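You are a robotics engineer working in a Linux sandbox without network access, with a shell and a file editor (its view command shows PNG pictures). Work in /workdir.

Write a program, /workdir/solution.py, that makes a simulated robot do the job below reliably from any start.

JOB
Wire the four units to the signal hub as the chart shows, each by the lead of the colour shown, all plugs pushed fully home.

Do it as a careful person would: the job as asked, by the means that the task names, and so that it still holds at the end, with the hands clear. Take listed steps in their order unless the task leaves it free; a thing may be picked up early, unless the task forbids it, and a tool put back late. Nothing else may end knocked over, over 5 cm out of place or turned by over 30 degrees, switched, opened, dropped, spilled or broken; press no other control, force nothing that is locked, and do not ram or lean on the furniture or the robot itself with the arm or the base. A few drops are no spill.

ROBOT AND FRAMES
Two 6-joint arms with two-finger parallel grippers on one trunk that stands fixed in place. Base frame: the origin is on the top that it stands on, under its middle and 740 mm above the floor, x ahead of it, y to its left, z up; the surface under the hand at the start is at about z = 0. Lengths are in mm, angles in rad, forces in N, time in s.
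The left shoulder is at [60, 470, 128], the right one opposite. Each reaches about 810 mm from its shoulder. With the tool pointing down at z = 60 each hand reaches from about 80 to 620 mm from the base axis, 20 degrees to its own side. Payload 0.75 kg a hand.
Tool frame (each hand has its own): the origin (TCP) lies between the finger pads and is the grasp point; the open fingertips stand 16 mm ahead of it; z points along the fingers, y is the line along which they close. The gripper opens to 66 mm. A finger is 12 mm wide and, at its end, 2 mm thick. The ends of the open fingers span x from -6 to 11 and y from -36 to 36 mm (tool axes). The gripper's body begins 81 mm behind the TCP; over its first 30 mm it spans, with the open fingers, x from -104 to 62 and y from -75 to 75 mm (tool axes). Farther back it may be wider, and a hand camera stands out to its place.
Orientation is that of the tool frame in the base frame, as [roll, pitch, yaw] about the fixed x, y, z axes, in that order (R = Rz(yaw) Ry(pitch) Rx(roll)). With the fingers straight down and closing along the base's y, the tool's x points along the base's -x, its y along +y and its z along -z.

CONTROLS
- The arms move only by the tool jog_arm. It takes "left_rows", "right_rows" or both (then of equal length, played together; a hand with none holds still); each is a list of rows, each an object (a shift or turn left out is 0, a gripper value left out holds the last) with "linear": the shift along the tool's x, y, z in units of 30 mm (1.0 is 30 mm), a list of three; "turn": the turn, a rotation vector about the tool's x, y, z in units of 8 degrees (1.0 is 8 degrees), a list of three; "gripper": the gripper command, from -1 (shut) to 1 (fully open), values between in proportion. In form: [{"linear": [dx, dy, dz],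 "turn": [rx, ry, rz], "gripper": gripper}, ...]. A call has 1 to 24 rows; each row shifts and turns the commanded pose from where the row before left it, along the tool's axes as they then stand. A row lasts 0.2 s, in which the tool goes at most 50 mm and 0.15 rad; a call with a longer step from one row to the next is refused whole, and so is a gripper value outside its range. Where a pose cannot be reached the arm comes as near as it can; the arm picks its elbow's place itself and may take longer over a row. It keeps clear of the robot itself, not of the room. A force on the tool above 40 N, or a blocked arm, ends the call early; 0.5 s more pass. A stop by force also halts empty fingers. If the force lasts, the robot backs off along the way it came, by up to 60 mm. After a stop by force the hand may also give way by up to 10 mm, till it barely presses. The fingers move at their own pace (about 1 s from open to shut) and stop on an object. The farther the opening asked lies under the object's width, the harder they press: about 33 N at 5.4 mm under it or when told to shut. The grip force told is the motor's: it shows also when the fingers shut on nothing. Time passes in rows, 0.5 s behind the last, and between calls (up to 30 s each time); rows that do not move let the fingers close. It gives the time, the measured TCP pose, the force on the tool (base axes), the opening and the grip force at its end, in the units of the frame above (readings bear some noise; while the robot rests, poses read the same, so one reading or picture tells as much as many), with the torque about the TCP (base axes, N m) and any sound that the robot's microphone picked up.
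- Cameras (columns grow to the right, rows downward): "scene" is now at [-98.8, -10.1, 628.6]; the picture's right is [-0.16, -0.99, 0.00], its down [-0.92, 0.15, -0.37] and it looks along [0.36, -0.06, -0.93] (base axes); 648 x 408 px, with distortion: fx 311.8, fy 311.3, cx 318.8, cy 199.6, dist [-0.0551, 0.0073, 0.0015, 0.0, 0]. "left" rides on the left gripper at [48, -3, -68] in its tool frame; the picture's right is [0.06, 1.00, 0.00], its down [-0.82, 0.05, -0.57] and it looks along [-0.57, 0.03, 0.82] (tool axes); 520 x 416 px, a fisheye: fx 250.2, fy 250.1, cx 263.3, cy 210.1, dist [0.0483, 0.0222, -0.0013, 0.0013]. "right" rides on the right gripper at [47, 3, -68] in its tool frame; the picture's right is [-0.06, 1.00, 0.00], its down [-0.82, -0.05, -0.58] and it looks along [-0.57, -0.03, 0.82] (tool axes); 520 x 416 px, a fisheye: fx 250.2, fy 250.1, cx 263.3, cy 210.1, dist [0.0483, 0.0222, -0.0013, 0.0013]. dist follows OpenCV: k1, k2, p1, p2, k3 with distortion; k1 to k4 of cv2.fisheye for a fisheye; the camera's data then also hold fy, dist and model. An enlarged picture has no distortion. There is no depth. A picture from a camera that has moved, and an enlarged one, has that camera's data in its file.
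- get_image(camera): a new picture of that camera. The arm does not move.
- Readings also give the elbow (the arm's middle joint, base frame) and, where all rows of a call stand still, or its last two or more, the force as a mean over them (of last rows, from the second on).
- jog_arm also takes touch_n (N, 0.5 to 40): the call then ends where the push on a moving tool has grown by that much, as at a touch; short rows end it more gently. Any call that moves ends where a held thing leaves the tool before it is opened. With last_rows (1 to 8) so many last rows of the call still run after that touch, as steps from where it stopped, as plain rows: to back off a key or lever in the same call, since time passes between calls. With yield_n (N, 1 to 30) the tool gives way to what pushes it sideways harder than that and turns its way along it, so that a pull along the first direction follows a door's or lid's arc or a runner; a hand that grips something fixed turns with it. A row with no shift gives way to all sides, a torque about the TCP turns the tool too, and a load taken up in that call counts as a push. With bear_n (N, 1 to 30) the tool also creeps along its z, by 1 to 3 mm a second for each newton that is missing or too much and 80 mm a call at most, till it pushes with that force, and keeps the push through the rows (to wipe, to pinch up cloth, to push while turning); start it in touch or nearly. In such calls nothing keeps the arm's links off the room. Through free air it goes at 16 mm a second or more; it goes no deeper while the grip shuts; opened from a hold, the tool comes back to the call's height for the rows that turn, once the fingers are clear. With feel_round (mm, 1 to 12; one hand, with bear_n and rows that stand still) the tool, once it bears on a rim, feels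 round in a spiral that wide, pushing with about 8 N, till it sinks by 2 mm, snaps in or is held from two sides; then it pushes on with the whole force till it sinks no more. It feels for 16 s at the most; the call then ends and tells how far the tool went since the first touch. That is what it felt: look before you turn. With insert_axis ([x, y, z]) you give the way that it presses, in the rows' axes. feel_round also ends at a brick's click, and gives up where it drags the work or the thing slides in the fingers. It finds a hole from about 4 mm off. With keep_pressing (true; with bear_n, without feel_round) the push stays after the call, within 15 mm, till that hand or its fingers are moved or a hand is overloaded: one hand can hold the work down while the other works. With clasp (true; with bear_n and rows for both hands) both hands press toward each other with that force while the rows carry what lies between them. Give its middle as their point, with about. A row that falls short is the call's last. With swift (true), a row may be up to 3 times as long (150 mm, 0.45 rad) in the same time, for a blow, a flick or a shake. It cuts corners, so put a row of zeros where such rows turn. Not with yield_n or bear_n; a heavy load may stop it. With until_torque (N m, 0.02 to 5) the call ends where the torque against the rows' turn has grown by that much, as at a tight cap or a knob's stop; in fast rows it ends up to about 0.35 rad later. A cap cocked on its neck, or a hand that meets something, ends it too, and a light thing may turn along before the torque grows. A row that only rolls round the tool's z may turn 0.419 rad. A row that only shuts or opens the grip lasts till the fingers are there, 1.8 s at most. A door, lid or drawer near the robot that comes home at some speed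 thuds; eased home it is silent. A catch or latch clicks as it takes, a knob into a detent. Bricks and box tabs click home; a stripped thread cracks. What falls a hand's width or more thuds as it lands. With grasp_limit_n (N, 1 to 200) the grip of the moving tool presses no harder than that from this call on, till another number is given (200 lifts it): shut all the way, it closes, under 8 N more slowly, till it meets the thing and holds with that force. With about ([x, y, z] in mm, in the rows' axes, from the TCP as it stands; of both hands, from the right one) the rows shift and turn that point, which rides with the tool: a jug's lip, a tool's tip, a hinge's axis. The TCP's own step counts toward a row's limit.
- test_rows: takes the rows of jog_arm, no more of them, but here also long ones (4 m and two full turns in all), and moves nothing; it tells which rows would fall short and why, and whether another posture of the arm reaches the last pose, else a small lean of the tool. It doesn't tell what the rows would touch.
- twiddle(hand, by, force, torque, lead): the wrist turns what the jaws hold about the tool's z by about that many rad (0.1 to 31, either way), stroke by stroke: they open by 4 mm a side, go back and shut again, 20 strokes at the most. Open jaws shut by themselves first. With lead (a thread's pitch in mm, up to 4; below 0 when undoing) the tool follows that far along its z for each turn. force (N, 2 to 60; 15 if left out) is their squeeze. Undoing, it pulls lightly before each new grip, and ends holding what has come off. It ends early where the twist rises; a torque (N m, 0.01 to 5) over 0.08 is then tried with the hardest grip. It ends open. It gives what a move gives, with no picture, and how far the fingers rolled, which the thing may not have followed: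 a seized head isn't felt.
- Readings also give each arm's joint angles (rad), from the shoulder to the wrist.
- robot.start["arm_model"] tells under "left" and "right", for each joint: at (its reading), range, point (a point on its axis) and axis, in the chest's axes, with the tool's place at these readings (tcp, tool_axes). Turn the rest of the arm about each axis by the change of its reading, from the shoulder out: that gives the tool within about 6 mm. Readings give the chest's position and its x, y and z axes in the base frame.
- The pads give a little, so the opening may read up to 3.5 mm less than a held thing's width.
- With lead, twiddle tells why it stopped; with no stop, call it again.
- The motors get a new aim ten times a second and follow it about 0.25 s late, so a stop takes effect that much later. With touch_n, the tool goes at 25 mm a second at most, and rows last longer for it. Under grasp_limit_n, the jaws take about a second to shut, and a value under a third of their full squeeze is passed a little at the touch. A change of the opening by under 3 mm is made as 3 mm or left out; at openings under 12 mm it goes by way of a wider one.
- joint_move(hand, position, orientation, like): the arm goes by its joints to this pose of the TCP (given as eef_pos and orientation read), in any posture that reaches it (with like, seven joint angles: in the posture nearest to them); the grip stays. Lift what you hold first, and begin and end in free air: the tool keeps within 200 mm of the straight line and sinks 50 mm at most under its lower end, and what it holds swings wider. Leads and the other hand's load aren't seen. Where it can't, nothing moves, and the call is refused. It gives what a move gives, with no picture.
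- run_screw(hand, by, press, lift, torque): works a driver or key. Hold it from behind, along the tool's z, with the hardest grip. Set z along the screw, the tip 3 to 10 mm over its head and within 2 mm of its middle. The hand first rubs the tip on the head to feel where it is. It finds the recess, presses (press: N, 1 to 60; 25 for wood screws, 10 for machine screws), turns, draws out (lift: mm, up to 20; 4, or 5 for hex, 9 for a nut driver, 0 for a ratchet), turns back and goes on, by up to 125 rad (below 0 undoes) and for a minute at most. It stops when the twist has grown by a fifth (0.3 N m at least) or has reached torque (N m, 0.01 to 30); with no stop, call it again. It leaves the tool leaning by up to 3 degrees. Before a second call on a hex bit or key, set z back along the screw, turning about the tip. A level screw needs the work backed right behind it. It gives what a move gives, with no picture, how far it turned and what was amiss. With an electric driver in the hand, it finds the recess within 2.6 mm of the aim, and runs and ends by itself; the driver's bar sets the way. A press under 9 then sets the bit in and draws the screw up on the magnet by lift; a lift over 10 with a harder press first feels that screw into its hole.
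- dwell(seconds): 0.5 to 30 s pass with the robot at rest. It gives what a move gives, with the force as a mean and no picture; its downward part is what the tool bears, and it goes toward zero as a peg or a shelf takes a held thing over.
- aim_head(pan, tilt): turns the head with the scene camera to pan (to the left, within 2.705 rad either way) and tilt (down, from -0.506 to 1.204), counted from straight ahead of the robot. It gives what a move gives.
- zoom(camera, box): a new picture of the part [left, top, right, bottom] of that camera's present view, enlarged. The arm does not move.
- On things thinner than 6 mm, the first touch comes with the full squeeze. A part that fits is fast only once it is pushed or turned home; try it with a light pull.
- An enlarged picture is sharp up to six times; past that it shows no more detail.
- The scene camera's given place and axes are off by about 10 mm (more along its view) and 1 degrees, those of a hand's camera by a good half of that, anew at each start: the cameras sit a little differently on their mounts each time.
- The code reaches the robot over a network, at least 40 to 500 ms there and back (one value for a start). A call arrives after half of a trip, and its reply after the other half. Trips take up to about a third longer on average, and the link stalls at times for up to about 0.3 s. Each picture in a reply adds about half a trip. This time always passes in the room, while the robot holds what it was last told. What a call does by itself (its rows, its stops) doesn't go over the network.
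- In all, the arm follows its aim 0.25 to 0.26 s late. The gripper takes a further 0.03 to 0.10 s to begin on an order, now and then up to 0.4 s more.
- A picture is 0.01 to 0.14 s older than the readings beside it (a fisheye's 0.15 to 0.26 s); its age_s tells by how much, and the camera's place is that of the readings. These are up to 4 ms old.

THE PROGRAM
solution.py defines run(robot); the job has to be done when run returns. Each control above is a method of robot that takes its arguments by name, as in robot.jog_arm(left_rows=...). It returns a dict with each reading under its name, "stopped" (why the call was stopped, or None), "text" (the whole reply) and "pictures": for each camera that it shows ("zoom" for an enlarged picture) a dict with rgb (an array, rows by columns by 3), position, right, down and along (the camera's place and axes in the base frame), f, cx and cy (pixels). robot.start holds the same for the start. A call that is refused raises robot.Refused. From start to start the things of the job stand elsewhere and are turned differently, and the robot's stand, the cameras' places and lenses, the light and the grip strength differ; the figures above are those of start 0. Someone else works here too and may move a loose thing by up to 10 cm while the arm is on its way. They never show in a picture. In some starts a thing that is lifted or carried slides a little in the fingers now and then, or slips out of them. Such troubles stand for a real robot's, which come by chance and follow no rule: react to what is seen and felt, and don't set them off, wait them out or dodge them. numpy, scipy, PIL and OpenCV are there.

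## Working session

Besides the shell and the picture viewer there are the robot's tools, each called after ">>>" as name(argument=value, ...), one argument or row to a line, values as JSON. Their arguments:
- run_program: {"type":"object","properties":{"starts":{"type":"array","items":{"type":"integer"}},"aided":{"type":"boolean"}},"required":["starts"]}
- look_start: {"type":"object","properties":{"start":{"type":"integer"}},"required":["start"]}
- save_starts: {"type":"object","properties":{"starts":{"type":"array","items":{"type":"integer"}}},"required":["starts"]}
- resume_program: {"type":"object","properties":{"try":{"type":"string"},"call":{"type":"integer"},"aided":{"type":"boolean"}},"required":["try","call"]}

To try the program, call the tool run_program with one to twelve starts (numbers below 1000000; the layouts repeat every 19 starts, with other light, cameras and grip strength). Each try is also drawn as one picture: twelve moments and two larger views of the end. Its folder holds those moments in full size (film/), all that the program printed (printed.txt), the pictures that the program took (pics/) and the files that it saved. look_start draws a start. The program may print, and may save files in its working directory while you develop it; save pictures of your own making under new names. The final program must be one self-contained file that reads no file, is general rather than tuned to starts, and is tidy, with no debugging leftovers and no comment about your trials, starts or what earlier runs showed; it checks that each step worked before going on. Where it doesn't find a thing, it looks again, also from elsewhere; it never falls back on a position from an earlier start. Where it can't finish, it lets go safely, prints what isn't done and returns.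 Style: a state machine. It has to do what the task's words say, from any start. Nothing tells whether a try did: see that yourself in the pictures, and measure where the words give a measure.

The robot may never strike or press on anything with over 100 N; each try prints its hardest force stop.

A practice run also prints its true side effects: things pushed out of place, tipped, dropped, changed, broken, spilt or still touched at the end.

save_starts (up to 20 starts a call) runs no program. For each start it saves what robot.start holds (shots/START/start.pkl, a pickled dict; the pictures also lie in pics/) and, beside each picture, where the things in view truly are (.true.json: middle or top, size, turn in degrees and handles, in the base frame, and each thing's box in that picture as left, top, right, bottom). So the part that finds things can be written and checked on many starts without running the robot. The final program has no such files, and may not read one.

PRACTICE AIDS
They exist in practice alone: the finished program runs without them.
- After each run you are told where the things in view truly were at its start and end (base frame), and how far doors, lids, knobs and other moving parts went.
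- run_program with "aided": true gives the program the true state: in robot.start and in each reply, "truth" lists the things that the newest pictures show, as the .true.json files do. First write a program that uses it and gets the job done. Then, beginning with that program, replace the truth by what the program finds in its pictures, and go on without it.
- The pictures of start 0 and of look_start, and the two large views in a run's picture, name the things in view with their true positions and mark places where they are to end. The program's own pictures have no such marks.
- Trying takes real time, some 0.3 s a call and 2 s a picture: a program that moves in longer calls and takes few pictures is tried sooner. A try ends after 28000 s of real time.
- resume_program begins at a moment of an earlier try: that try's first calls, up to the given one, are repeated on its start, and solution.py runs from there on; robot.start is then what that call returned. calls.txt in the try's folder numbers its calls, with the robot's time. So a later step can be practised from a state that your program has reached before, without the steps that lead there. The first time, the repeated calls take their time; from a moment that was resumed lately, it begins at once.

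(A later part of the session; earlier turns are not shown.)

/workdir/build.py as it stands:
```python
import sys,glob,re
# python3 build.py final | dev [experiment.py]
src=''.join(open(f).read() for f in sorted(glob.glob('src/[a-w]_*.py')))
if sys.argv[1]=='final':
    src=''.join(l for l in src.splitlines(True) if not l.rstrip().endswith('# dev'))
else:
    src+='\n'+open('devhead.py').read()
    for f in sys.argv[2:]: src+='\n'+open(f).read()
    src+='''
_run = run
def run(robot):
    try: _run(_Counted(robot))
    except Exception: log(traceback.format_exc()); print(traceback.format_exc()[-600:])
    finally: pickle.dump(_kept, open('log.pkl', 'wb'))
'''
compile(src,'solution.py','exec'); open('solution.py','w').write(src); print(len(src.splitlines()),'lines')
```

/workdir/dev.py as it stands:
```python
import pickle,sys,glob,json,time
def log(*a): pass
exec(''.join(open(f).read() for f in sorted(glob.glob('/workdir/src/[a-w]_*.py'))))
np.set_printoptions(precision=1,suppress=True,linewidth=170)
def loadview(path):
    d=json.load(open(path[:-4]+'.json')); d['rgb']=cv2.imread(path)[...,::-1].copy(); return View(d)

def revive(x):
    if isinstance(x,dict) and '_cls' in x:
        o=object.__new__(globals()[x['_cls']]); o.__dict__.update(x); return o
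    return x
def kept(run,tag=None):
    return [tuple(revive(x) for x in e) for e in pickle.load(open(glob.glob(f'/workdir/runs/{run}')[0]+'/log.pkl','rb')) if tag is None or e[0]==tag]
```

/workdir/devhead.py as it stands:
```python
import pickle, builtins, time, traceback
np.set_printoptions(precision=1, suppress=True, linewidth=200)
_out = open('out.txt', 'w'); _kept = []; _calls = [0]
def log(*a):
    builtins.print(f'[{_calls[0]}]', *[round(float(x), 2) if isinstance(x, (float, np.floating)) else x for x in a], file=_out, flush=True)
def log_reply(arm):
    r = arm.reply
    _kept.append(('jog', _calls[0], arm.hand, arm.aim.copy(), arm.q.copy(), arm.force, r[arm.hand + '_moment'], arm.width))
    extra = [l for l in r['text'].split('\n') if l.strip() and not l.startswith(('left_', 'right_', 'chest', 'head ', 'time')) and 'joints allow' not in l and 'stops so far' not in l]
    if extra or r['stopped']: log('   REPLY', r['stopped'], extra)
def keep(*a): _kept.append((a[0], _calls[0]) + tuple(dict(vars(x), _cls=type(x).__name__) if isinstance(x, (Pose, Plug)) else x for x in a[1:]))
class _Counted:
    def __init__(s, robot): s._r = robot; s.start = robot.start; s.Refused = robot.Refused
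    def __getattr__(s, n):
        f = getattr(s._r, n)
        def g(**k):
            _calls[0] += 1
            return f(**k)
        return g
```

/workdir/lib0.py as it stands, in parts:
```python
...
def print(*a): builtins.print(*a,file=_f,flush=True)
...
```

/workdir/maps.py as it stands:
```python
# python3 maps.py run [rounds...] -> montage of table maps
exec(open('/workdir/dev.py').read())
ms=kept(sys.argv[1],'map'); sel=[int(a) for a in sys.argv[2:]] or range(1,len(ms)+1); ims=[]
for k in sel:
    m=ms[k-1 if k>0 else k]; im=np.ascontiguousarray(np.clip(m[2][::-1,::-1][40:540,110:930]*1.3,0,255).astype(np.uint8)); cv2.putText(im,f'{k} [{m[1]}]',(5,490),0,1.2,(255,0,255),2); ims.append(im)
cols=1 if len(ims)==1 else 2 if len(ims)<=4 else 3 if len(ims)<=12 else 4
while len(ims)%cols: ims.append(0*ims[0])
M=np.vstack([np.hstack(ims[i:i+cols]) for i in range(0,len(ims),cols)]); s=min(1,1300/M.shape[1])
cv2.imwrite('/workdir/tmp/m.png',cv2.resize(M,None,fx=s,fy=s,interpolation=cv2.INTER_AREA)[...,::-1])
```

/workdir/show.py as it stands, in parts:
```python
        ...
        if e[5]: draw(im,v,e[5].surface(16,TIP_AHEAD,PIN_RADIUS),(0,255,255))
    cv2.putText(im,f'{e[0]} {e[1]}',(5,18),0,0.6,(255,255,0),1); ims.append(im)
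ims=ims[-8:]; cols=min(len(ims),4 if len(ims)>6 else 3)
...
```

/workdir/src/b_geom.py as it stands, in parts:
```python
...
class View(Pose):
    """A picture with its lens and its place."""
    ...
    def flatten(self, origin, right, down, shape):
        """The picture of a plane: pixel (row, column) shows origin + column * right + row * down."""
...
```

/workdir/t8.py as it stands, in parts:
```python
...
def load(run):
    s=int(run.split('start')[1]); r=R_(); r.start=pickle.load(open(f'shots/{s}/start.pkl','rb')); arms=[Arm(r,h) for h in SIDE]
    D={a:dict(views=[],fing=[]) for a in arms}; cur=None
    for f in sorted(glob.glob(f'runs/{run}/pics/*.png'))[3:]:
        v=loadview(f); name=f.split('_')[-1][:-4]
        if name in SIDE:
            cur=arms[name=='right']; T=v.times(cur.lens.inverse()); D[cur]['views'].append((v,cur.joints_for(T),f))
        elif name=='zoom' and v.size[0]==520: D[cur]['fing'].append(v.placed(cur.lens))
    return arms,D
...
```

>>> run_program(
  starts=[4,2],
)

```text
start 4: the program did not end by itself; ended at 92062 s after 71671 calls; force stops 0; side effects: none; picture: runs/020_start4/film.png
truly, at the start (base frame, mm): yellow jack lead middle [217.0, -237.0, 3.0]; yellow jack plug middle [178.0, -81.0, 8.0], turned 17.0 degrees; yellow jack plug middle [221.0, -76.0, 8.0], turned 12.0 degrees; red jack lead middle [201.0, 268.0, 3.0]; red jack plug middle [145.0, 116.0, 8.0], turned 164.0 degrees; red jack plug middle [188.0, 107.0, 8.0], turned -8.0 degrees; blue jack lead middle [346.0, -210.0, 3.0]; blue jack plug middle [278.0, -68.0, 8.0], turned -158.0 degrees; blue jack plug middle [318.0, -50.0, 8.0], turned -166.0 degrees; green jack lead middle [311.0, 272.0, 3.0]; green jack plug middle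 [297.0, 112.0, 8.0], turned 171.0 degrees; green jack plug middle [342.0, 114.0, 8.0], turned 6.0 degrees; wiring chart middle [596.0, 15.0, 133.0], turned -89.0 degrees
truly, at the end (base frame, mm): yellow jack lead middle [217.0, -237.0, 3.0]; yellow jack plug middle [178.0, -81.0, 8.0], turned 17.0 degrees; yellow jack plug middle [221.0, -76.0, 8.0], turned 12.0 degrees; red jack lead middle [199.0, 268.0, 3.0]; red jack plug middle [145.0, 116.0, 8.0], turned 155.0 degrees; red jack plug middle [187.0, 107.0, 8.0], turned 171.0 degrees; blue jack lead middle [346.0, -210.0, 3.0]; blue jack plug middle [278.0, -68.0, 8.0], turned -158.0 degrees; blue jack plug middle [318.0, -50.0, 8.0], turned -166.0 degrees; green jack lead middle [243.0, 78.0, 8.0]; green jack plug middle [372.0, 2.0, 25.0], turned 141.0 degrees; green jack plug middle [376.0, -7.0, 7.0], turned 46.0 degrees; wiring chart middle [596.0, 15.0, 133.0], turned -89.0 degrees; output hub middle [300.0, 625.0, 25.0], turned -90.0 degrees; large bearing middle [215.0, 670.0, 5.0], turned 180.0 degrees; lobed disc middle [300.0, 726.0, 9.0], turned -73.0 degrees
49.  -6. 121.].
Setback: the right arm cannot reach [349.  -6. 121.].
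Setback: the right arm cannot reach [349.  -6. 121.].
Setback: the right arm cannot reach [349.  -6. 121.].
Setback: the right arm cannot reach [349.  -6. 121.].
Setback: the right arm cannot reach [349.  -6. 121.].
Setback: the right arm cannot reach [349.  -6. 121.].
Setback: the right arm cannot reach [349.  -6. 121.].
Setback: the right arm cannot reach [349.  -6. 121.].
Setback: the right arm cannot reach [349.  -6. 121.].
Setback: the right arm cannot reach [349.  -6. 121.].
Setback: the right arm cannot reach [349.  -6. 121.].
Setback: the right arm cannot reach [349.  -6. 121.].
Setback: the right arm cannot reach [349.  -6. 121.].
Setback: the right arm cannot reach [349.  -6. 121.].
Setback: the right arm cannot reach [349.  -6. 121.].
Setback: the right arm cannot reach [349.  -6. 121.].
Setback: the right arm cannot reach [349.  -6. 121.].
Setback: the right arm cannot reach [349.  -6. 121.].
Setback: the right arm cannot reach [349.  -6. 121.].
Setback: the right arm cannot reach [349.  -6. 121.].
Setback: the right arm cannot reach [349.  -6. 121.].
Setback: the right arm cannot reach [349.  -6. 121.].
Setback: the right arm cannot reach [349.  -6. 121.].
Setback: the right arm cannot reach [349.  -6. 121.].
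Setback: the right arm cannot reach [349.  -6. 121.].
Setback: the right arm cannot reach [349.  -6. 121.].
Setback: the right arm cannot reach [349.  -6. 121.].
Setback: the right arm cannot reach [349.  -6. 121.].
Setback: the right arm cannot reach [349.  -6. 121.].
Setback: the right arm cannot reach [349.  -6. 121.].
Setback: the right arm cannot reach [349.  -6. 121.].
Setback: the right arm cannot reach [349.  -6. 121.].
Setback: the right arm cannot reach [349.  -6. 121.].
Setback: the right arm cannot reach [349.  -6. 121.].
Setback: the right arm cannot reach [349.  -6. 121.].
Setback: the right arm cannot reach [349.  -6. 121.].
Setback: the right arm cannot reach [349.  -6. 121.].
Setback: the right arm cannot reach [349.  -6. 121.].
Setback: the right arm cannot reach [349.  -6. 121.].
Setback: the right arm cannot reach [349.  -6. 121.].
Setback: the right arm cannot reach [349.  -6. 121.].
Setback: the right arm cannot reach [349.  -6. 121.].
Setback: the right arm cannot reach [349.  -6. 121.].
Setback: the right arm cannot reach [349.  -6. 121.].
Setback: the right arm cannot reach [349.  -6. 121.].
Setback: the right arm cannot reach [349.  -6. 121.].

start 2: the program ran to its end; ended at 746 s after 639 calls; force stops 0; side effects: none; picture: runs/020_start2/film.png
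truly, at the start (base frame, mm): yellow jack lead middle [97.0, -169.0, 3.0]; yellow jack plug middle [144.0, -15.0, 8.0], turned -14.0 degrees; yellow jack plug middle [184.0, -34.0, 8.0], turned -19.0 degrees; red jack lead middle [242.0, 214.0, 5.0]; red jack plug middle [139.0, 96.0, 7.0], turned -28.0 degrees; red jack plug middle [172.0, 65.0, 7.0], turned -33.0 degrees; blue jack lead middle [361.0, -180.0, 3.0]; blue jack plug middle [283.0, -49.0, 8.0], turned -146.0 degrees; blue jack plug middle [318.0, -23.0, 8.0], turned 176.0 degrees; green jack lead middle [219.0, 211.0, 4.0]; green jack plug middle [280.0, 63.0, 7.0], turned 29.0 degrees; green jack plug middle [320.0, 85.0, 7.0], turned 31.0 degrees; wiring chart middle [600.0, -11.0, 133.0], turned -91.0 degrees
truly, at the end (base frame, mm): yellow jack lead middle [59.0, -311.0, 3.0]; yellow jack plug middle [82.0, -161.0, 8.0], turned -30.0 degrees; yellow jack plug middle [168.0, -175.0, 7.0], turned 147.0 degrees; red jack lead middle [295.0, -164.0, 18.0]; red jack plug middle [156.0, -92.0, 8.0], turned 76.0 degrees; red jack plug middle [125.0, -178.0, 10.0], turned 122.0 degrees; blue jack lead middle [319.0, -230.0, 7.0]; blue jack plug middle [394.0, -185.0, 34.0], turned 86.0 degrees; blue jack plug middle [320.0, -46.0, 8.0], turned 17.0 degrees; green jack lead middle [263.0, -157.0, 18.0]; green jack plug middle [397.0, -315.0, 34.0], turned 91.0 degrees; green jack plug middle [398.0, -3.0, 34.0], turned 91.0 degrees; output hub middle [300.0, 625.0, 25.0], turned -90.0 degrees; large bearing middle [215.0, 670.0, 5.0], turned 180.0 degrees; lobed disc middle [300.0, 726.0, 9.0], turned -73.0 degrees; three-armed cover middle [421.0, 680.0, 9.0], turned -90.0 degrees
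Setback: the blue plug is not where it was seen.
Not done: yellow (hub end), red (hub end), blue (hub end), yellow (unit end), red (unit end), blue (unit end)
```

```bash
cd /workdir; python3 summ.py 020; grep -h BIAS runs/020*/out.txt | cut -c1-120
```

```text
start2 Not done: yellow (hub end), red (hub end), blue (hub end), yellow (unit end), red (unit end), blue ( 
    | Lgre>2 e0 snap 14 | Rgre>7(22,0,0,-7) e8 snap 17 | Rblu>6 e1 26 | PRESS 26 | PRESS <<342:blue plug is not where it was >> | PRESS 26 | PRESS 26 | PRESS 26 | PRESS 26 | PRESS 26 | PRESS 26 | PRESS 27 | PRESS 25 | PRESS 27 | PRESS 26 | PRESS 26
start4 Setback: the right arm cannot reach [349.  -6. 121.]. 
    | Lgre>2(22,0,15,0) <<127:held plug cannot be made out>> | Lgre>2(22,0,0,-7) <<172:held plug cannot be made out>> | PRESS <<181:green plug is not where it was>> | PRESS <<190:green plug is not where it was>> | PRESS <<199:green plug is not where it was>> | PRESS <<208:green plug is not where it was>> | PRESS <<217:green plug is not where it was>> | PRESS <<226:green plug is not where it was>> | PRESS <<235:green plug is not where it was>> | PRESS <<244:green plug is not where it was>> | PRESS <<253:green plug is not where it was>> | PRESS <<262:green plug is not where it was>> | PRESS <<278:right arm cannot reach [358.  >> 2 <<279:right arm cannot reach [349.  >> <<280:right arm cannot reach [348.  >> <<281:right arm cannot reach [348.  >> <<282:right arm cannot reach [348.  >> <<283:right arm cannot reach [348.  >> <<284:right arm cannot reach [349.  >> <<285:right arm cannot reach [349
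[139] BIAS left green 2 [ 0.   0.1 -0.9] [57.3  0.1  0.1] 8.4 [ 0.1 -0.1  0. ]
[221] BIAS right green 7 [-0.   0.6 -0.9] [57.3  0.2 -1.5] 8.45 [-0.8 -0.1 -1.6]
[290] BIAS right blue 6 [ 0.   0.2 -1.1] [57.3 -0.2  0.1] 6.23 [-0.1  0.1  0.1]
```

```bash
cd /workdir && python3 - <<'EOF'
s=open('devhead.py').read()
s=s.replace("            _calls[0] += 1\n","            _calls[0] += 1\n            if _calls[0] > 2200 or time.time() - _t0 > 1500: raise _Enough('call budget used up')\n")
s=s.replace("class _Counted:","_t0 = time.time()\nclass _Enough(BaseException): pass\nclass _Counted:")
s=s.replace("def log(*a):\n","_lines = [0]\ndef log(*a):\n    _lines[0] += 1\n    if _lines[0] > 30000: raise _Enough('log budget used up')\n")
open('devhead.py','w').write(s)
s=open('build.py').read()
s=s.replace("except Exception: log(traceback.format_exc()); print(traceback.format_exc()[-600:])","except (Exception, _Enough): _lines[0] = 0; log(traceback.format_exc()); print(traceback.format_exc()[-400:])")
open('build.py','w').write(s)
EOF
du -sh runs/020_start4; head -400 runs/020_start4/out.txt > tmp/o && mv tmp/o runs/020_start4/out.txt; ls -la runs/020_start4 | head -12
awk -F'[][]' '$2>=262 && $2<=330' runs/020_start2/out.txt | grep -E "step|BIAS|boot|lying|held" | cut -c1-130
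```

```text
43M	runs/020_start4
total 6396
drwxr-xr-x  4 agent agent    4096 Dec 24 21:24 .
drwxr-xr-x 30 agent agent    4096 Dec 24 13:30 ..
-rw-r--r--  1 agent agent 1700044 Jan  1  1970 calls.txt
drwxr-xr-x  2 agent agent    4096 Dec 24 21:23 film
-rw-r--r--  1 agent agent  867574 Jan  1  1970 film.png
-rw-r--r--  1 agent agent   18252 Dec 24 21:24 out.txt
drwxr-xr-x  2 agent agent   12288 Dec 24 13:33 pics
-rw-r--r--  1 agent agent 3855862 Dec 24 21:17 printed.txt
-rw-r--r--  1 agent agent   67081 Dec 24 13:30 solution.py
[262] held [-0.8 -0.1 12.3] [-43.5   0.1  29.3] 21.71
[265] step 3.0 F0.0 -18.3 [1.3 2.7] [1.2 3. ] [-3.  -3.6  2.1] [-3.  4. -6.  4. -3. -4.]
[266] step 2.3 F0.0 -17.0 [1.3 0.4] [1.1 0.5] [-4.5 -6.2  0.9] [-3.2  9.3 -8.2  3.6  1.8 -7.6]
[267] step 1.5 F0.0 -16.6 [1.2 0.2] [1.5 0.3] [-4.9 -6.  -0.6] [ -3.9  10.   -8.5   3.8   4.9 -11.7]
[269] held [-0.7 -0.1 12.3] [-43.5   0.   29.3] 21.72
[270] step 3.0 F0.0 -14.1 [-0.7  0. ] [-0.6  0.1] [-5.1 -5.4  1.6] [-4.6  9.7 -7.7  3.3  6.3 -8.5]
[271] step 3.0 F0.0 -12.5 [-1.8 -0.4] [-2.1 -0.5] [-4.8 -4.8  0.3] [-4.4 10.4 -8.9  4.6  6.3 -6.4]
[272] step 3.0 F0.0 -10.2 [ 0.3 -0.7] [ 0.1 -0.8] [-5.6 -6.   1.1] [ -2.3  11.2 -10.5   3.1   5.6  -6.4]
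[273] step 2.2 F0.0 -8.1 [0.9 0.4] [0.8 0.4] [-5.9 -6.1  0.6] [-2.3  9.4 -9.   1.5  4.5 -6.9]
[275] held [-0.8 -0.1 12.4] [-43.5  -0.   29.4] 21.72
[276] step 2.0 F0.0 -6.6 [0.  0.2] [-0.1  0.2] [-5.1 -5.4  0.7] [-3.   8.9 -7.2  0.7  3.4 -7.7]
[277] step 2.0 F0.0 -5.1 [-0.9  0.3] [-0.6  0.3] [-4.9 -4.9  0.9] [-2.8  8.7 -6.  -1.   1.7 -7.6]
[278] step 2.0 F0.0 -4.3 [-0.4  0.1] [-0.5  0.1] [-5.5 -5.6  2.8] [-1.7  9.6 -6.1 -2.7  0.  -0.4]
[279] step 2.0 F0.0 -3.3 [-0.1 -0.3] [-0.2 -0.3] [-4.8 -5.4  1.6] [-1.7  9.9 -6.4 -1.9 -0.6 -1.4]
[280] step 2.0 F0.0 -1.9 [-0.   0.2] [-0.1  0.4] [-5.6 -5.2  1.2] [-1.7  9.7 -7.  -1.1  0.  -3.8]
[281] step 1.5 F0.0 -1.1 [0.4 0.1] [0.7 0.2] [-5.7 -6.1  0.6] [-2.  10.6 -8.3  0.9  1.5 -7.8]
[282] step 1.8 F0.0 -0.8 [ 0.3 -0.8] [ 0.5 -0.9] [-4.6 -4.7  1.7] [-2.3 11.  -8.8  1.3  3.  -3.8]
[283] step 1.8 F0.5 0.4 [-1.  -0.9] [-1. -1.] [-5.2 -3.   0.4] [-2.  10.3 -8.8  0.3  4.1 -1.4]
[284] step 1.8 F0.5 1.5 [-0.7 -0.4] [-0.7 -0.5] [-4.5 -4.6 -0.2] [ -0.5  10.5 -10.1  -1.8   5.8   1. ]
[285] step 1.8 F0.5 2.5 [0.2 1. ] [0.4 1.1] [-5.5 -5.8  0.2] [  0.8  10.9 -10.9  -4.    6.6   3.4]
[286] step 1.8 F0.5 2.9 [0.4 0.3] [0.5 0.3] [-5.1 -5.9  0.4] [  1.   12.  -11.6  -4.3   7.9   4.4]
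[287] step 1.8 F1.0 4.4 [ 0.4 -0.4] [ 0.4 -0.3] [-6.3 -5.7 -0.2] [  1.   12.  -11.5  -5.1   8.4   5.5]
[288] step 1.8 F1.0 6.0 [ 0.2 -0.8] [ 0.2 -0.6] [-5.9 -5.8 -0.5] [  0.1  11.4 -11.8  -2.5   9.    1.9]
[290] held [-0.7 -0.1 12.2] [-43.4  -0.1  29.3] 21.85
[290] BIAS right blue 6 [ 0.   0.2 -1.1] [57.3 -0.2  0.1] 6.23 [-0.1  0.1  0.1]
[291] step 2.0 F2.0 9.6 [0.1 0.3] [-0.1  0.4] [-6.4 -5.8 -1.1] [ -0.8  10.7 -12.5   0.4   9.   -2.1]
[292] step 2.0 F2.0 11.4 [-0.   0.1] [0.  0.1] [-8.  -6.  -1.6] [ -0.8  10.7 -12.5   0.4   9.   -2.1]
[293] step 2.0 F2.0 12.6 [0.1 0.1] [0.  0.1] [-9.5 -5.6  1.3] [ -0.8  10.7 -12.5   0.4   9.   -2.1]
[294] step 2.0 F5.0 16.4 [0.3 0.3] [0.3 0.2] [-7.  -1.9 -0.7] [ -0.8  10.7 -12.5   0.4   9.   -2.1]
[295] step 2.0 F5.0 18.7 [0.  0.2] [0.2 0.3] [-8.8 -3.7  0. ] [ -0.8  10.7 -12.5   0.4   9.   -2.1]
[296] step 2.0 F5.0 19.7 [0.3 0.2] [0.6 0.3] [-11.9  -5.1   1.4] [ -0.8  10.7 -12.5   0.4   9.   -2.1]
[297] step 2.0 F8.0 20.7 [0.7 0.3] [0.8 0.2] [-16.2  -7.2   0. ] [ -0.8  10.7 -12.5   0.4   9.   -2.1]
[298] step 2.0 F11.0 21.6 [1.  0.4] [0.9 0.2] [-17.8  -5.    1.4] [ -0.8  10.7 -12.5   0.4   9.   -2.1]
[299] step 2.0 F14.0 24.1 [0.9 0.3] [1.3 0.2] [-17.3  -4.4  -1.5] [ -0.8  10.7 -12.5   0.4   9.   -2.1]
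[300] step 2.0 F14.0 27.5 [0.9 0.5] [1.3 0.5] [-19.1  -3.9  -0.1] [ -0.8  10.7 -12.5   0.4   9.   -2.1]
[301] step 2.0 F14.0 28.2 [1.5 0.2] [1.7 0. ] [-26.8  -9.9   2.7] [ -0.8  10.7 -12.5   0.4   9.   -2.1]
[302] step 2.0 F17.0 28.5 [1.4 0.2] [ 1.8 -0.1] [-23.5  -4.4  -0.4] [ -0.8  10.7 -12.5   0.4   9.   -2.1]
[303] step 2.0 F20.0 28.8 [1.4 0.1] [ 1.7 -0. ] [-27.5  -3.3   1.9] [ -0.8  10.7 -12.5   0.4   9.   -2.1]
[304] step 2.0 F23.0 28.9 [1.7 0.1] [ 2.  -0.1] [-30.7  -4.4   1. ] [ -0.8  10.7 -12.5   0.4   9.   -2.1]
[305] step 2.0 F26.0 30.6 [2.  0.2] [2.4 0.1] [-29.6  -1.9  -0.2] [ -0.8  10.7 -12.5   0.4   9.   -2.1]
[306] step 2.0 F26.0 30.9 [1.9 0.2] [2.4 0.1] [-32.6  -3.7  -1.1] [ -0.8  10.7 -12.5   0.4   9.   -2.1]
[316] lying [ 398.3 -184.5   32.5] 0.79 -0.08 moved [ 3.1  0.4 -1.5]
[323] boot 6.9
[324] step 2.0 F2.0 28.5 [ 0.2 -0. ] [ 0.3 -0.1] [-5.9 -3.8 -1.7] [-3.  4. -6.  4.  1. -4.]
[325] step 2.0 F5.0 28.5 [ 0.3 -0.1] [ 0.4 -0.3] [-7.  -0.3  1. ] [-3.  4. -6.  4.  1. -4.]
[326] step 2.0 F8.0 28.6 [ 0.8 -0.1] [ 1.  -0.4] [-13.7  -3.9  -2.2] [-3.  4. -6.  4.  1. -4.]
[327] step 2.0 F11.0 28.6 [ 1.2 -0.2] [ 1.4 -0.5] [-13.7   1.5   2.3] [-3.  4. -6.  4.  1. -4.]
[328] step 2.0 F14.0 28.7 [ 1.3 -0.2] [ 1.6 -0.6] [-18.8  -1.4   0.6] [-3.  4. -6.  4.  1. -4.]
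[329] step 2.0 F17.0 29.8 [ 1.3 -0.1] [ 1.5 -0.2] [-20.   -1.3   0.7] [-3.  4. -6.  4.  1. -4.]
[330] step 2.0 F20.0 29.8 [ 1.5 -0.1] [ 1.7 -0.3] [-29.3  -6.1  -2.1] [-3.  4. -6.  4.  1. -4.]
```

```bash
cd /workdir && awk -F'[][]' '$2>=112 && $2<=182' runs/020_start4/out.txt | grep -vE "option|plugs" | cut -c1-130 | head -70
```

```text
[112] fit green 142 141 14 0.03
[112] lying [341.3 119.1   6.5] -87.14 0.22 moved [-0.5  0.5  0.8]
[113] settle 1 [ 0.2 -0.6 -0.1]
[114] settle 1 [-0.5  0.2  0.4]
[115] grip 13.6 33.1
[118] fit green 79 79 17 0.04
[118] held [ 0.5  0.3 11.8] [-42.    0.1  29.4] 22.46
[118] STATE insert
[121] fit green 68 67 8 0.03
[121] held [ 0.5  0.3 11.9] [-42.   -0.1  29.5] 22.48
[123] settle 1 [ 2.1 -2.1  1.8]
[124] step 3.0 F0.0 -18.6 [0.7 2.1] [0.7 2.2] [-4.2  8.2  1.1] [-3.  4. -6.  4.  1. -4.]
[125] step 2.6 F0.0 -16.6 [-0.  -0.5] [-0.  -0.5] [-5.7 13.1 -0.9] [-2.8  8.3 -9.8  4.7  2.6 -5.5]
[127] fit green 60 30 1 0.08
[127] SETBACK the held plug cannot be made out
[127] STATE recover
[127] STATE withdraw
[130] STATE choose
[132] ROUND 2 home [] {}
[132] TASK left Plug(colour='green', centre=array([349. , -15. ,   7.5]), axis=array([ 0.8, -0.6,  0. ])) Grasp(tilt=22.0, roll=0.
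[132] STATE pick
[136] fit green 110 109 14 0.03
[136] lying [348.9 -16.3   5.9] -38.16 0.75 moved [-0.1 -1.3 -1.6]
[137] settle 1 [0.2 0.7 0.1]
[139] fit green 118 118 16 0.04
[139] lying [348.5 -16.5   7.1] -38.07 0.29 moved [-0.4 -0.2  1.3]
[141] settle 2 [1.1 0.1 0.3]
[142] settle 1 [0.  0.4 0.6]
[143] grip 13.6 32.9
[146] fit green 77 77 16 0.03
[146] held [-7.   0.5 14.7] [-49.4   1.2  32.6] 22.84
[146] STATE insert
[149] fit green 56 56 16 0.02
[149] held [-7.2  0.4 15.2] [-49.8   0.9  32.6] 22.28
[152] settle 2 [2.  0.  0.5]
[153] step 3.0 F0.0 -19.3 [2.1 1.8] [2.2 1.7] [-5.6 10.8  0.8] [-3.  4. -6.  4.  1. -4.]
[154] step 3.0 F0.0 -15.8 [1.3 0.9] [1.4 0.9] [-5.  11.6 -0.4] [-2.2  6.9 -7.1  3.2 -3.9 -3. ]
[156] fit green 48 47 13 0.02
[156] held [-7.2  0.4 15.3] [-49.8   0.8  32.6] 22.15
[156] socket 62 62 3.81
[156] socket moved (array([-0. ,  0.5,  0.5]), np.float64(3.81073990914113))
[157] step 3.0 F0.0 -12.4 [ 0.2 -0.1] [ 0.3 -0.1] [-5.8 11.1  1.2] [-2.2  7.6 -6.4  4.  -8.6 -3.6]
[158] step 3.0 F0.0 -9.0 [-0.9 -0.7] [-0.9 -0.7] [-4.9 10.9 -0.2] [ -2.5   6.8  -5.4   4.6 -10.5  -4.2]
[159] step 1.5 F0.0 -7.3 [-0.3 -0.6] [-0.3 -0.6] [-3.1  5.9  1.3] [-3.1  5.  -3.9  5.4 -9.6 -5.3]
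[161] fit green 53 53 9 0.02
[161] held [-6.9  0.5 14.8] [-49.4   0.7  32.4] 22.47
[161] socket 49 49 3.76
[161] socket moved (array([-0. ,  0. ,  0.4]), np.float64(3.7617444681445735))
[162] step 2.0 F0.0 -5.3 [0.2 0.3] [0.  0.1] [-3.9  8.   0.2] [-3.4  4.4 -4.4  6.3 -8.  -6.6]
[163] step 2.0 F0.0 -3.8 [ 0.7 -0. ] [ 0.5 -0.2] [-6.2 11.   0. ] [-2.3  5.3 -4.5  3.  -7.9 -2.1]
[164] step 2.0 F0.0 -2.6 [-0.8 -0.3] [-0.8 -0.3] [-1.5  3.7  1.9] [-1.2  6.4 -6.   0.7 -7.4  2.5]
[165] step 1.6 F0.0 -0.9 [-0.   0.2] [-0.1  0.2] [-5.9 12.1 -0.8] [-1.1  6.2 -6.4 -0.1 -4.6  1.5]
[166] step 1.8 F0.0 0.9 [-0.4  1. ] [-0.5  1. ] [-4.8 10.1  1. ] [-0.8  8.3 -9.9 -0.2 -0.4  1.4]
[167] step 1.8 F0.0 3.3 [-0.7 -0.2] [-0.8 -0.2] [-6.2 12.  -0.3] [ -0.7   9.5 -10.8  -0.5   1.    1.6]
[168] step 1.8 F0.0 4.4 [-0.3  0.4] [-0.4  0.4] [-5.8 13.5 -0.4] [ -0.8   9.7 -11.6  -0.6   3.2   1.3]
[169] step 1.8 F0.0 5.8 [-0.1 -0. ] [-0.1  0. ] [-1.3  4.2  1.1] [-1.3  8.1 -8.1  0.1 -0.7  2.9]
[170] step 1.8 F0.0 6.8 [-0.2  0.1] [-0.   0.2] [-2.7  4.   1.3] [-1.7  6.8 -5.9  0.7 -3.2  3.6]
[172] fit green 62 62 0 0.02
[172] SETBACK the held plug cannot be made out
[172] STATE recover
[172] STATE withdraw
[175] STATE choose
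[177] ROUND 3 home [] {2: 4.0}
[177] STATE press
[181] fit green 109 52 7 0.07
[181] SETBACK the green plug is not where it was seen
[181] STATE recover
[181] STATE withdraw
```

```bash
cd /workdir && python3 show.py 020_start2 held,lying 290 316 342 >/dev/null; cp tmp/m.png tmp/a.png; python3 - <<'EOF'
exec(open('/workdir/dev.py').read())
import os
fs=sorted(glob.glob('runs/020_start4/pics/*.png')); print(len(fs),[os.path.basename(f) for f in fs if os.path.basename(f)[:3] in('126','127','171','172','173')])
print([os.path.basename(f) for f in fs[50:70]])
EOF
grep -E "ROUND" runs/020_start2/out.txt | cut -c1-100 | head -5; grep -E "^\[(13[5-9]|14[0-9]|15[0-2])\] (step|  *REPLY)" runs/020_start2/out.txt | cut -c1-80
```

```text
97 ['127_zoom.png']
['127_zoom.png', '131_zoom.png', '138_zoom.png', '141_zoom.png', '148_zoom.png', '153_zoom.png', '154_zoom.png', '159_zoom.png', '163_zoom.png', '170_zoom.png', '174_zoom.png', '181_zoom.png', '187_zoom.png', '199_zoom.png', '204_zoom.png', '205_zoom.png', '209_zoom.png', '214_zoom.png', '215_zoom.png', '220_zoom.png']
[105] ROUND 1 home [] {}
[154] ROUND 2 home [2] {2: 29.0}
[240] ROUND 3 home [2, 7] {2: 28.5, 7: 28.0}
[312] ROUND 4 home [2, 7] {2: 29.0, 6: 25.5, 7: 27.0}
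[338] ROUND 5 home [2, 7] {2: 28.5, 6: 25.5, 7: 27.0}
[135] step 1.8 F0.0 4.2 [-0.3  0. ] [-0.4  0.1] [-6.7 13.2 -0.8] [-3.6  6.8 -7.6
[136] step 1.8 F0.0 5.8 [-0.2 -0.2] [-0.3 -0.1] [-8.2 13.4 -0.7] [-3.6  7.3 -8.5
[137] step 1.8 F0.0 8.1 [ 0.1 -0.5] [-0.  -0.4] [-6.4 13.  -0.1] [-3.6  7.8 -9.7
[140] step 2.0 F2.0 11.3 [-0.2  0.1] [-0.2  0.2] [-8.6 12.2 -0.6] [ -3.6   8.  -
[141] step 2.0 F2.0 12.6 [-0.5  0.5] [-0.3  0.4] [-10.9  14.8   0.8] [ -3.6   8.
[142] step 2.0 F5.0 14.7 [-0.7  0.3] [-0.7  0.1] [-11.    9.8  -2.1] [ -3.6   8.
[143] step 2.0 F5.0 18.8 [-0.7  0.4] [-0.7  0.3] [-11.4  11.9  -0.3] [ -3.6   8.
[144] step 2.0 F5.0 19.7 [-1.   0.5] [-0.9  0.3] [-14.2  15.2   0.4] [ -3.6   8.
[145] step 2.0 F8.0 20.2 [-1.5  0.4] [-1.2  0.2] [-13.9   6.9   2.8] [ -3.6   8.
[146] step 2.0 F11.0 20.9 [-1.7  0.4] [-1.6  0.1] [-12.7  -1.8   4.8] [ -3.6   8
[147] step 2.0 F14.0 26.1 [-1.1  0.4] [-1.4  0.3] [-14.4   1.   -2. ] [ -3.6   8
[148]    REPLY None ['heard: snap']
[148] step 2.0 F14.0 31.9 [-1.3  0.2] [-1.8  0.3] [-21.2  11.2  -2.9] [ -3.6   8
```

View /workdir/tmp/m.png

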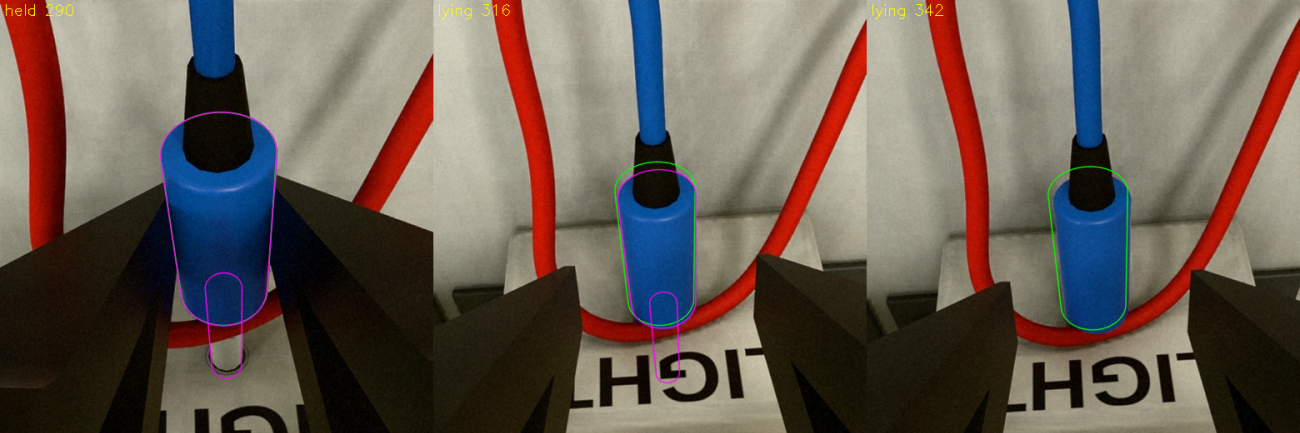

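```bash
cd /workdir && python3 maps.py 020_start2 1 2 3 4; cp tmp/m.png tmp/a.png; python3 - <<'EOF'
import cv2,numpy as np,glob
a=cv2.imread('/workdir/tmp/a.png'); a=cv2.resize(a,None,fx=0.75,fy=0.75,interpolation=cv2.INTER_AREA)
ims=[cv2.resize(np.clip(cv2.imread(f'/workdir/runs/020_start4/pics/{n}_zoom.png')*1.4,0,255).astype(np.uint8),(300,300)) for n in (127,170)]
o=np.zeros((max(a.shape[0],600),1280,3),np.uint8); o[:a.shape[0],:a.shape[1]]=a; o[:600,980:]=np.vstack(ims); cv2.imwrite('/workdir/tmp/m.png',o)
EOF
```

```text
(no output)
```

View /workdir/tmp/m.png

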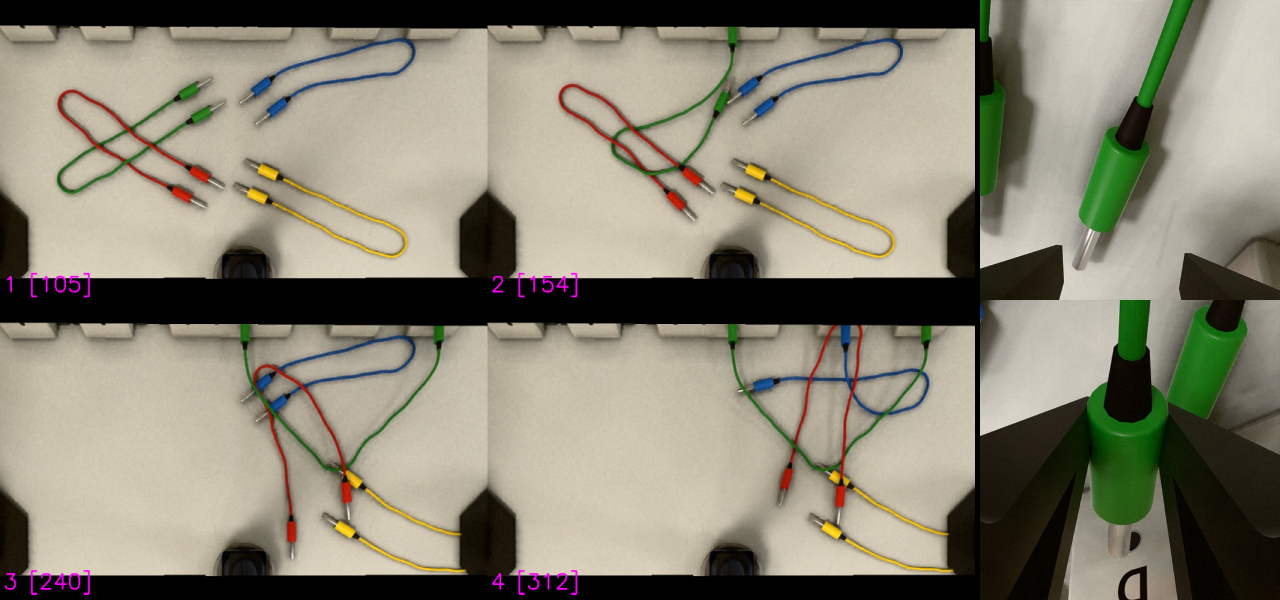

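```bash
cd /workdir && cat > t13.py <<'EOF'
exec(open('dev.py').read())
ims=[]
for s in range(19):
    st=pickle.load(open(f'shots/{s}/start.pkl','rb')); v=View(st['pictures']['scene'])
    im,_=v.flatten(np.array([470.,470,4]),np.array([0,-2.2,0]),np.array([-2.2,0,0]),(200,430))
    im=np.ascontiguousarray(np.clip(im*(190/np.percentile(im,75)),0,255).astype(np.uint8)); cv2.putText(im,str(s),(4,195),0,0.6,(255,0,255),2); ims.append(im)
ims=ims[:18]
cv2.imwrite('tmp/m.png',np.vstack([np.hstack(ims[i:i+3]) for i in range(0,18,3)])[...,::-1])
EOF
python3 t13.py
```

```text
(no output)
```

View /workdir/tmp/m.png

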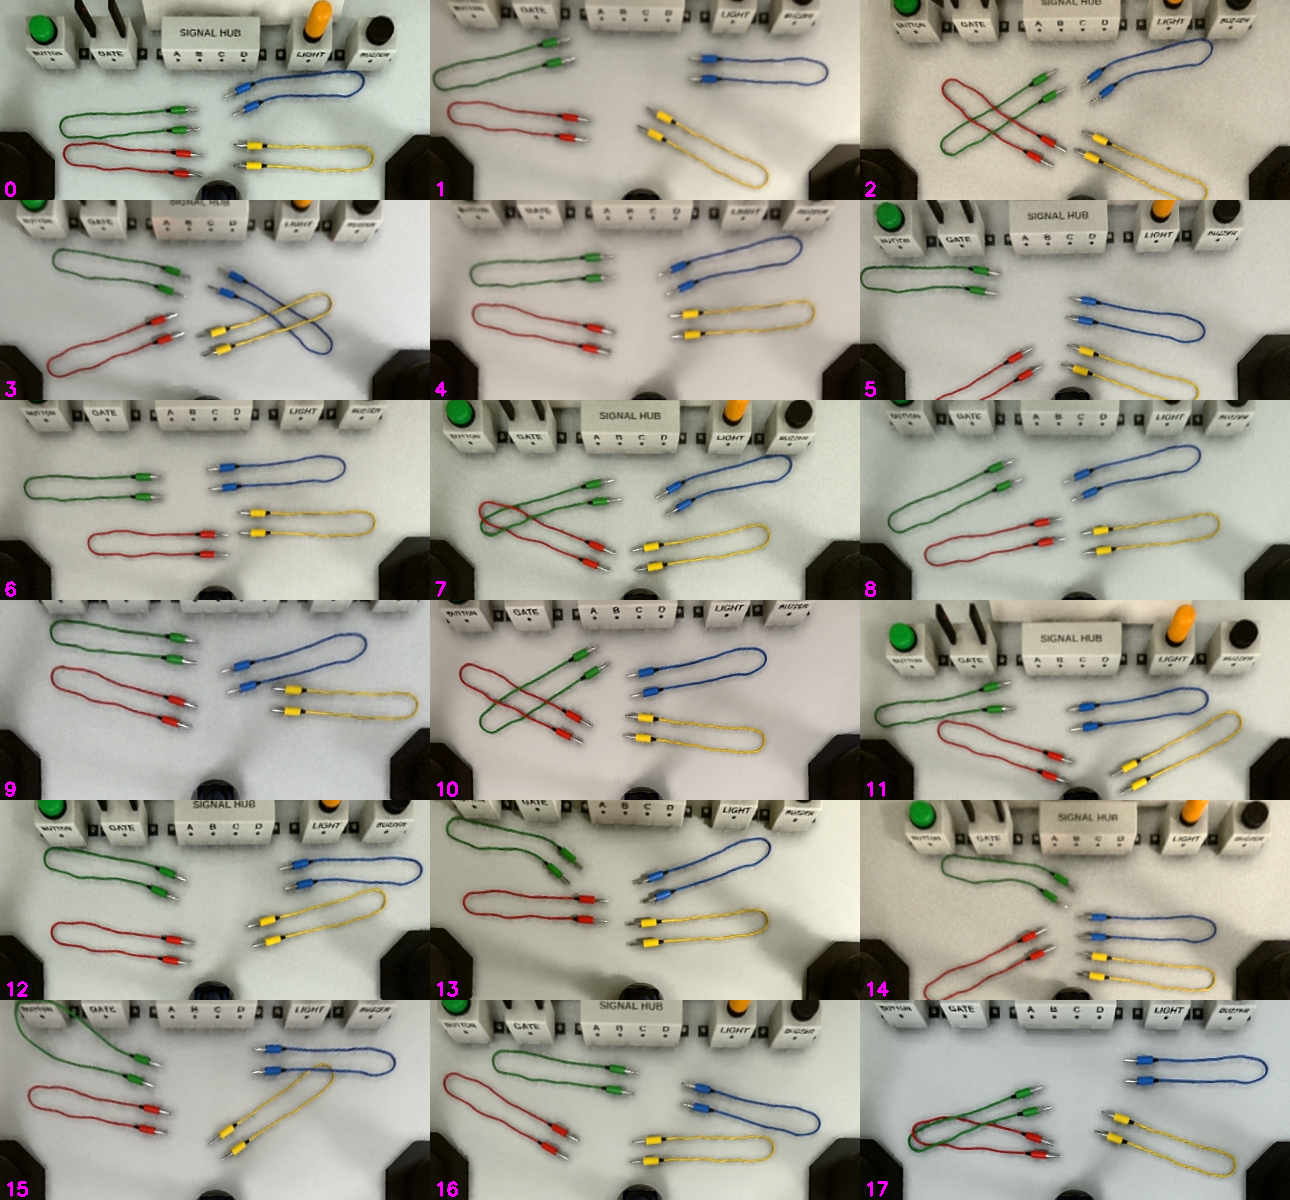

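```bash
cd /workdir && cat > raw.py <<'EOF'
# python3 raw.py run tag calls... -> raw kept pictures
exec(open('/workdir/dev.py').read())
calls=[int(a) for a in sys.argv[3:]]; ims=[]
for e in kept(sys.argv[1]):
    if e[0] in sys.argv[2].split(',') and e[1] in calls:
        im=cv2.resize(np.clip(e[2].rgb*1.5,0,255).astype(np.uint8),(320,320),interpolation=cv2.INTER_AREA); cv2.putText(im,f'{e[0]} {e[1]}',(5,18),0,0.6,(255,0,255),1); ims.append(im)
while len(ims)>4 and len(ims)%4: ims.append(0*ims[0])
cv2.imwrite('/workdir/tmp/m.png',np.vstack([np.hstack(ims[i:i+4]) for i in range(0,len(ims),4)])[...,::-1])
EOF
grep -E "held|lying" runs/020_start2/out.txt | awk -F'[][]' '$2>240 && $2<291 {print $2}' | tr '\n' ' '; python3 raw.py 020_start2 held,lying $(grep -E "held|lying" runs/020_start2/out.txt | awk -F'[][]' '$2>240 && $2<291 {print $2}')
```

```text
245 250 259 262 269 275 290 
```

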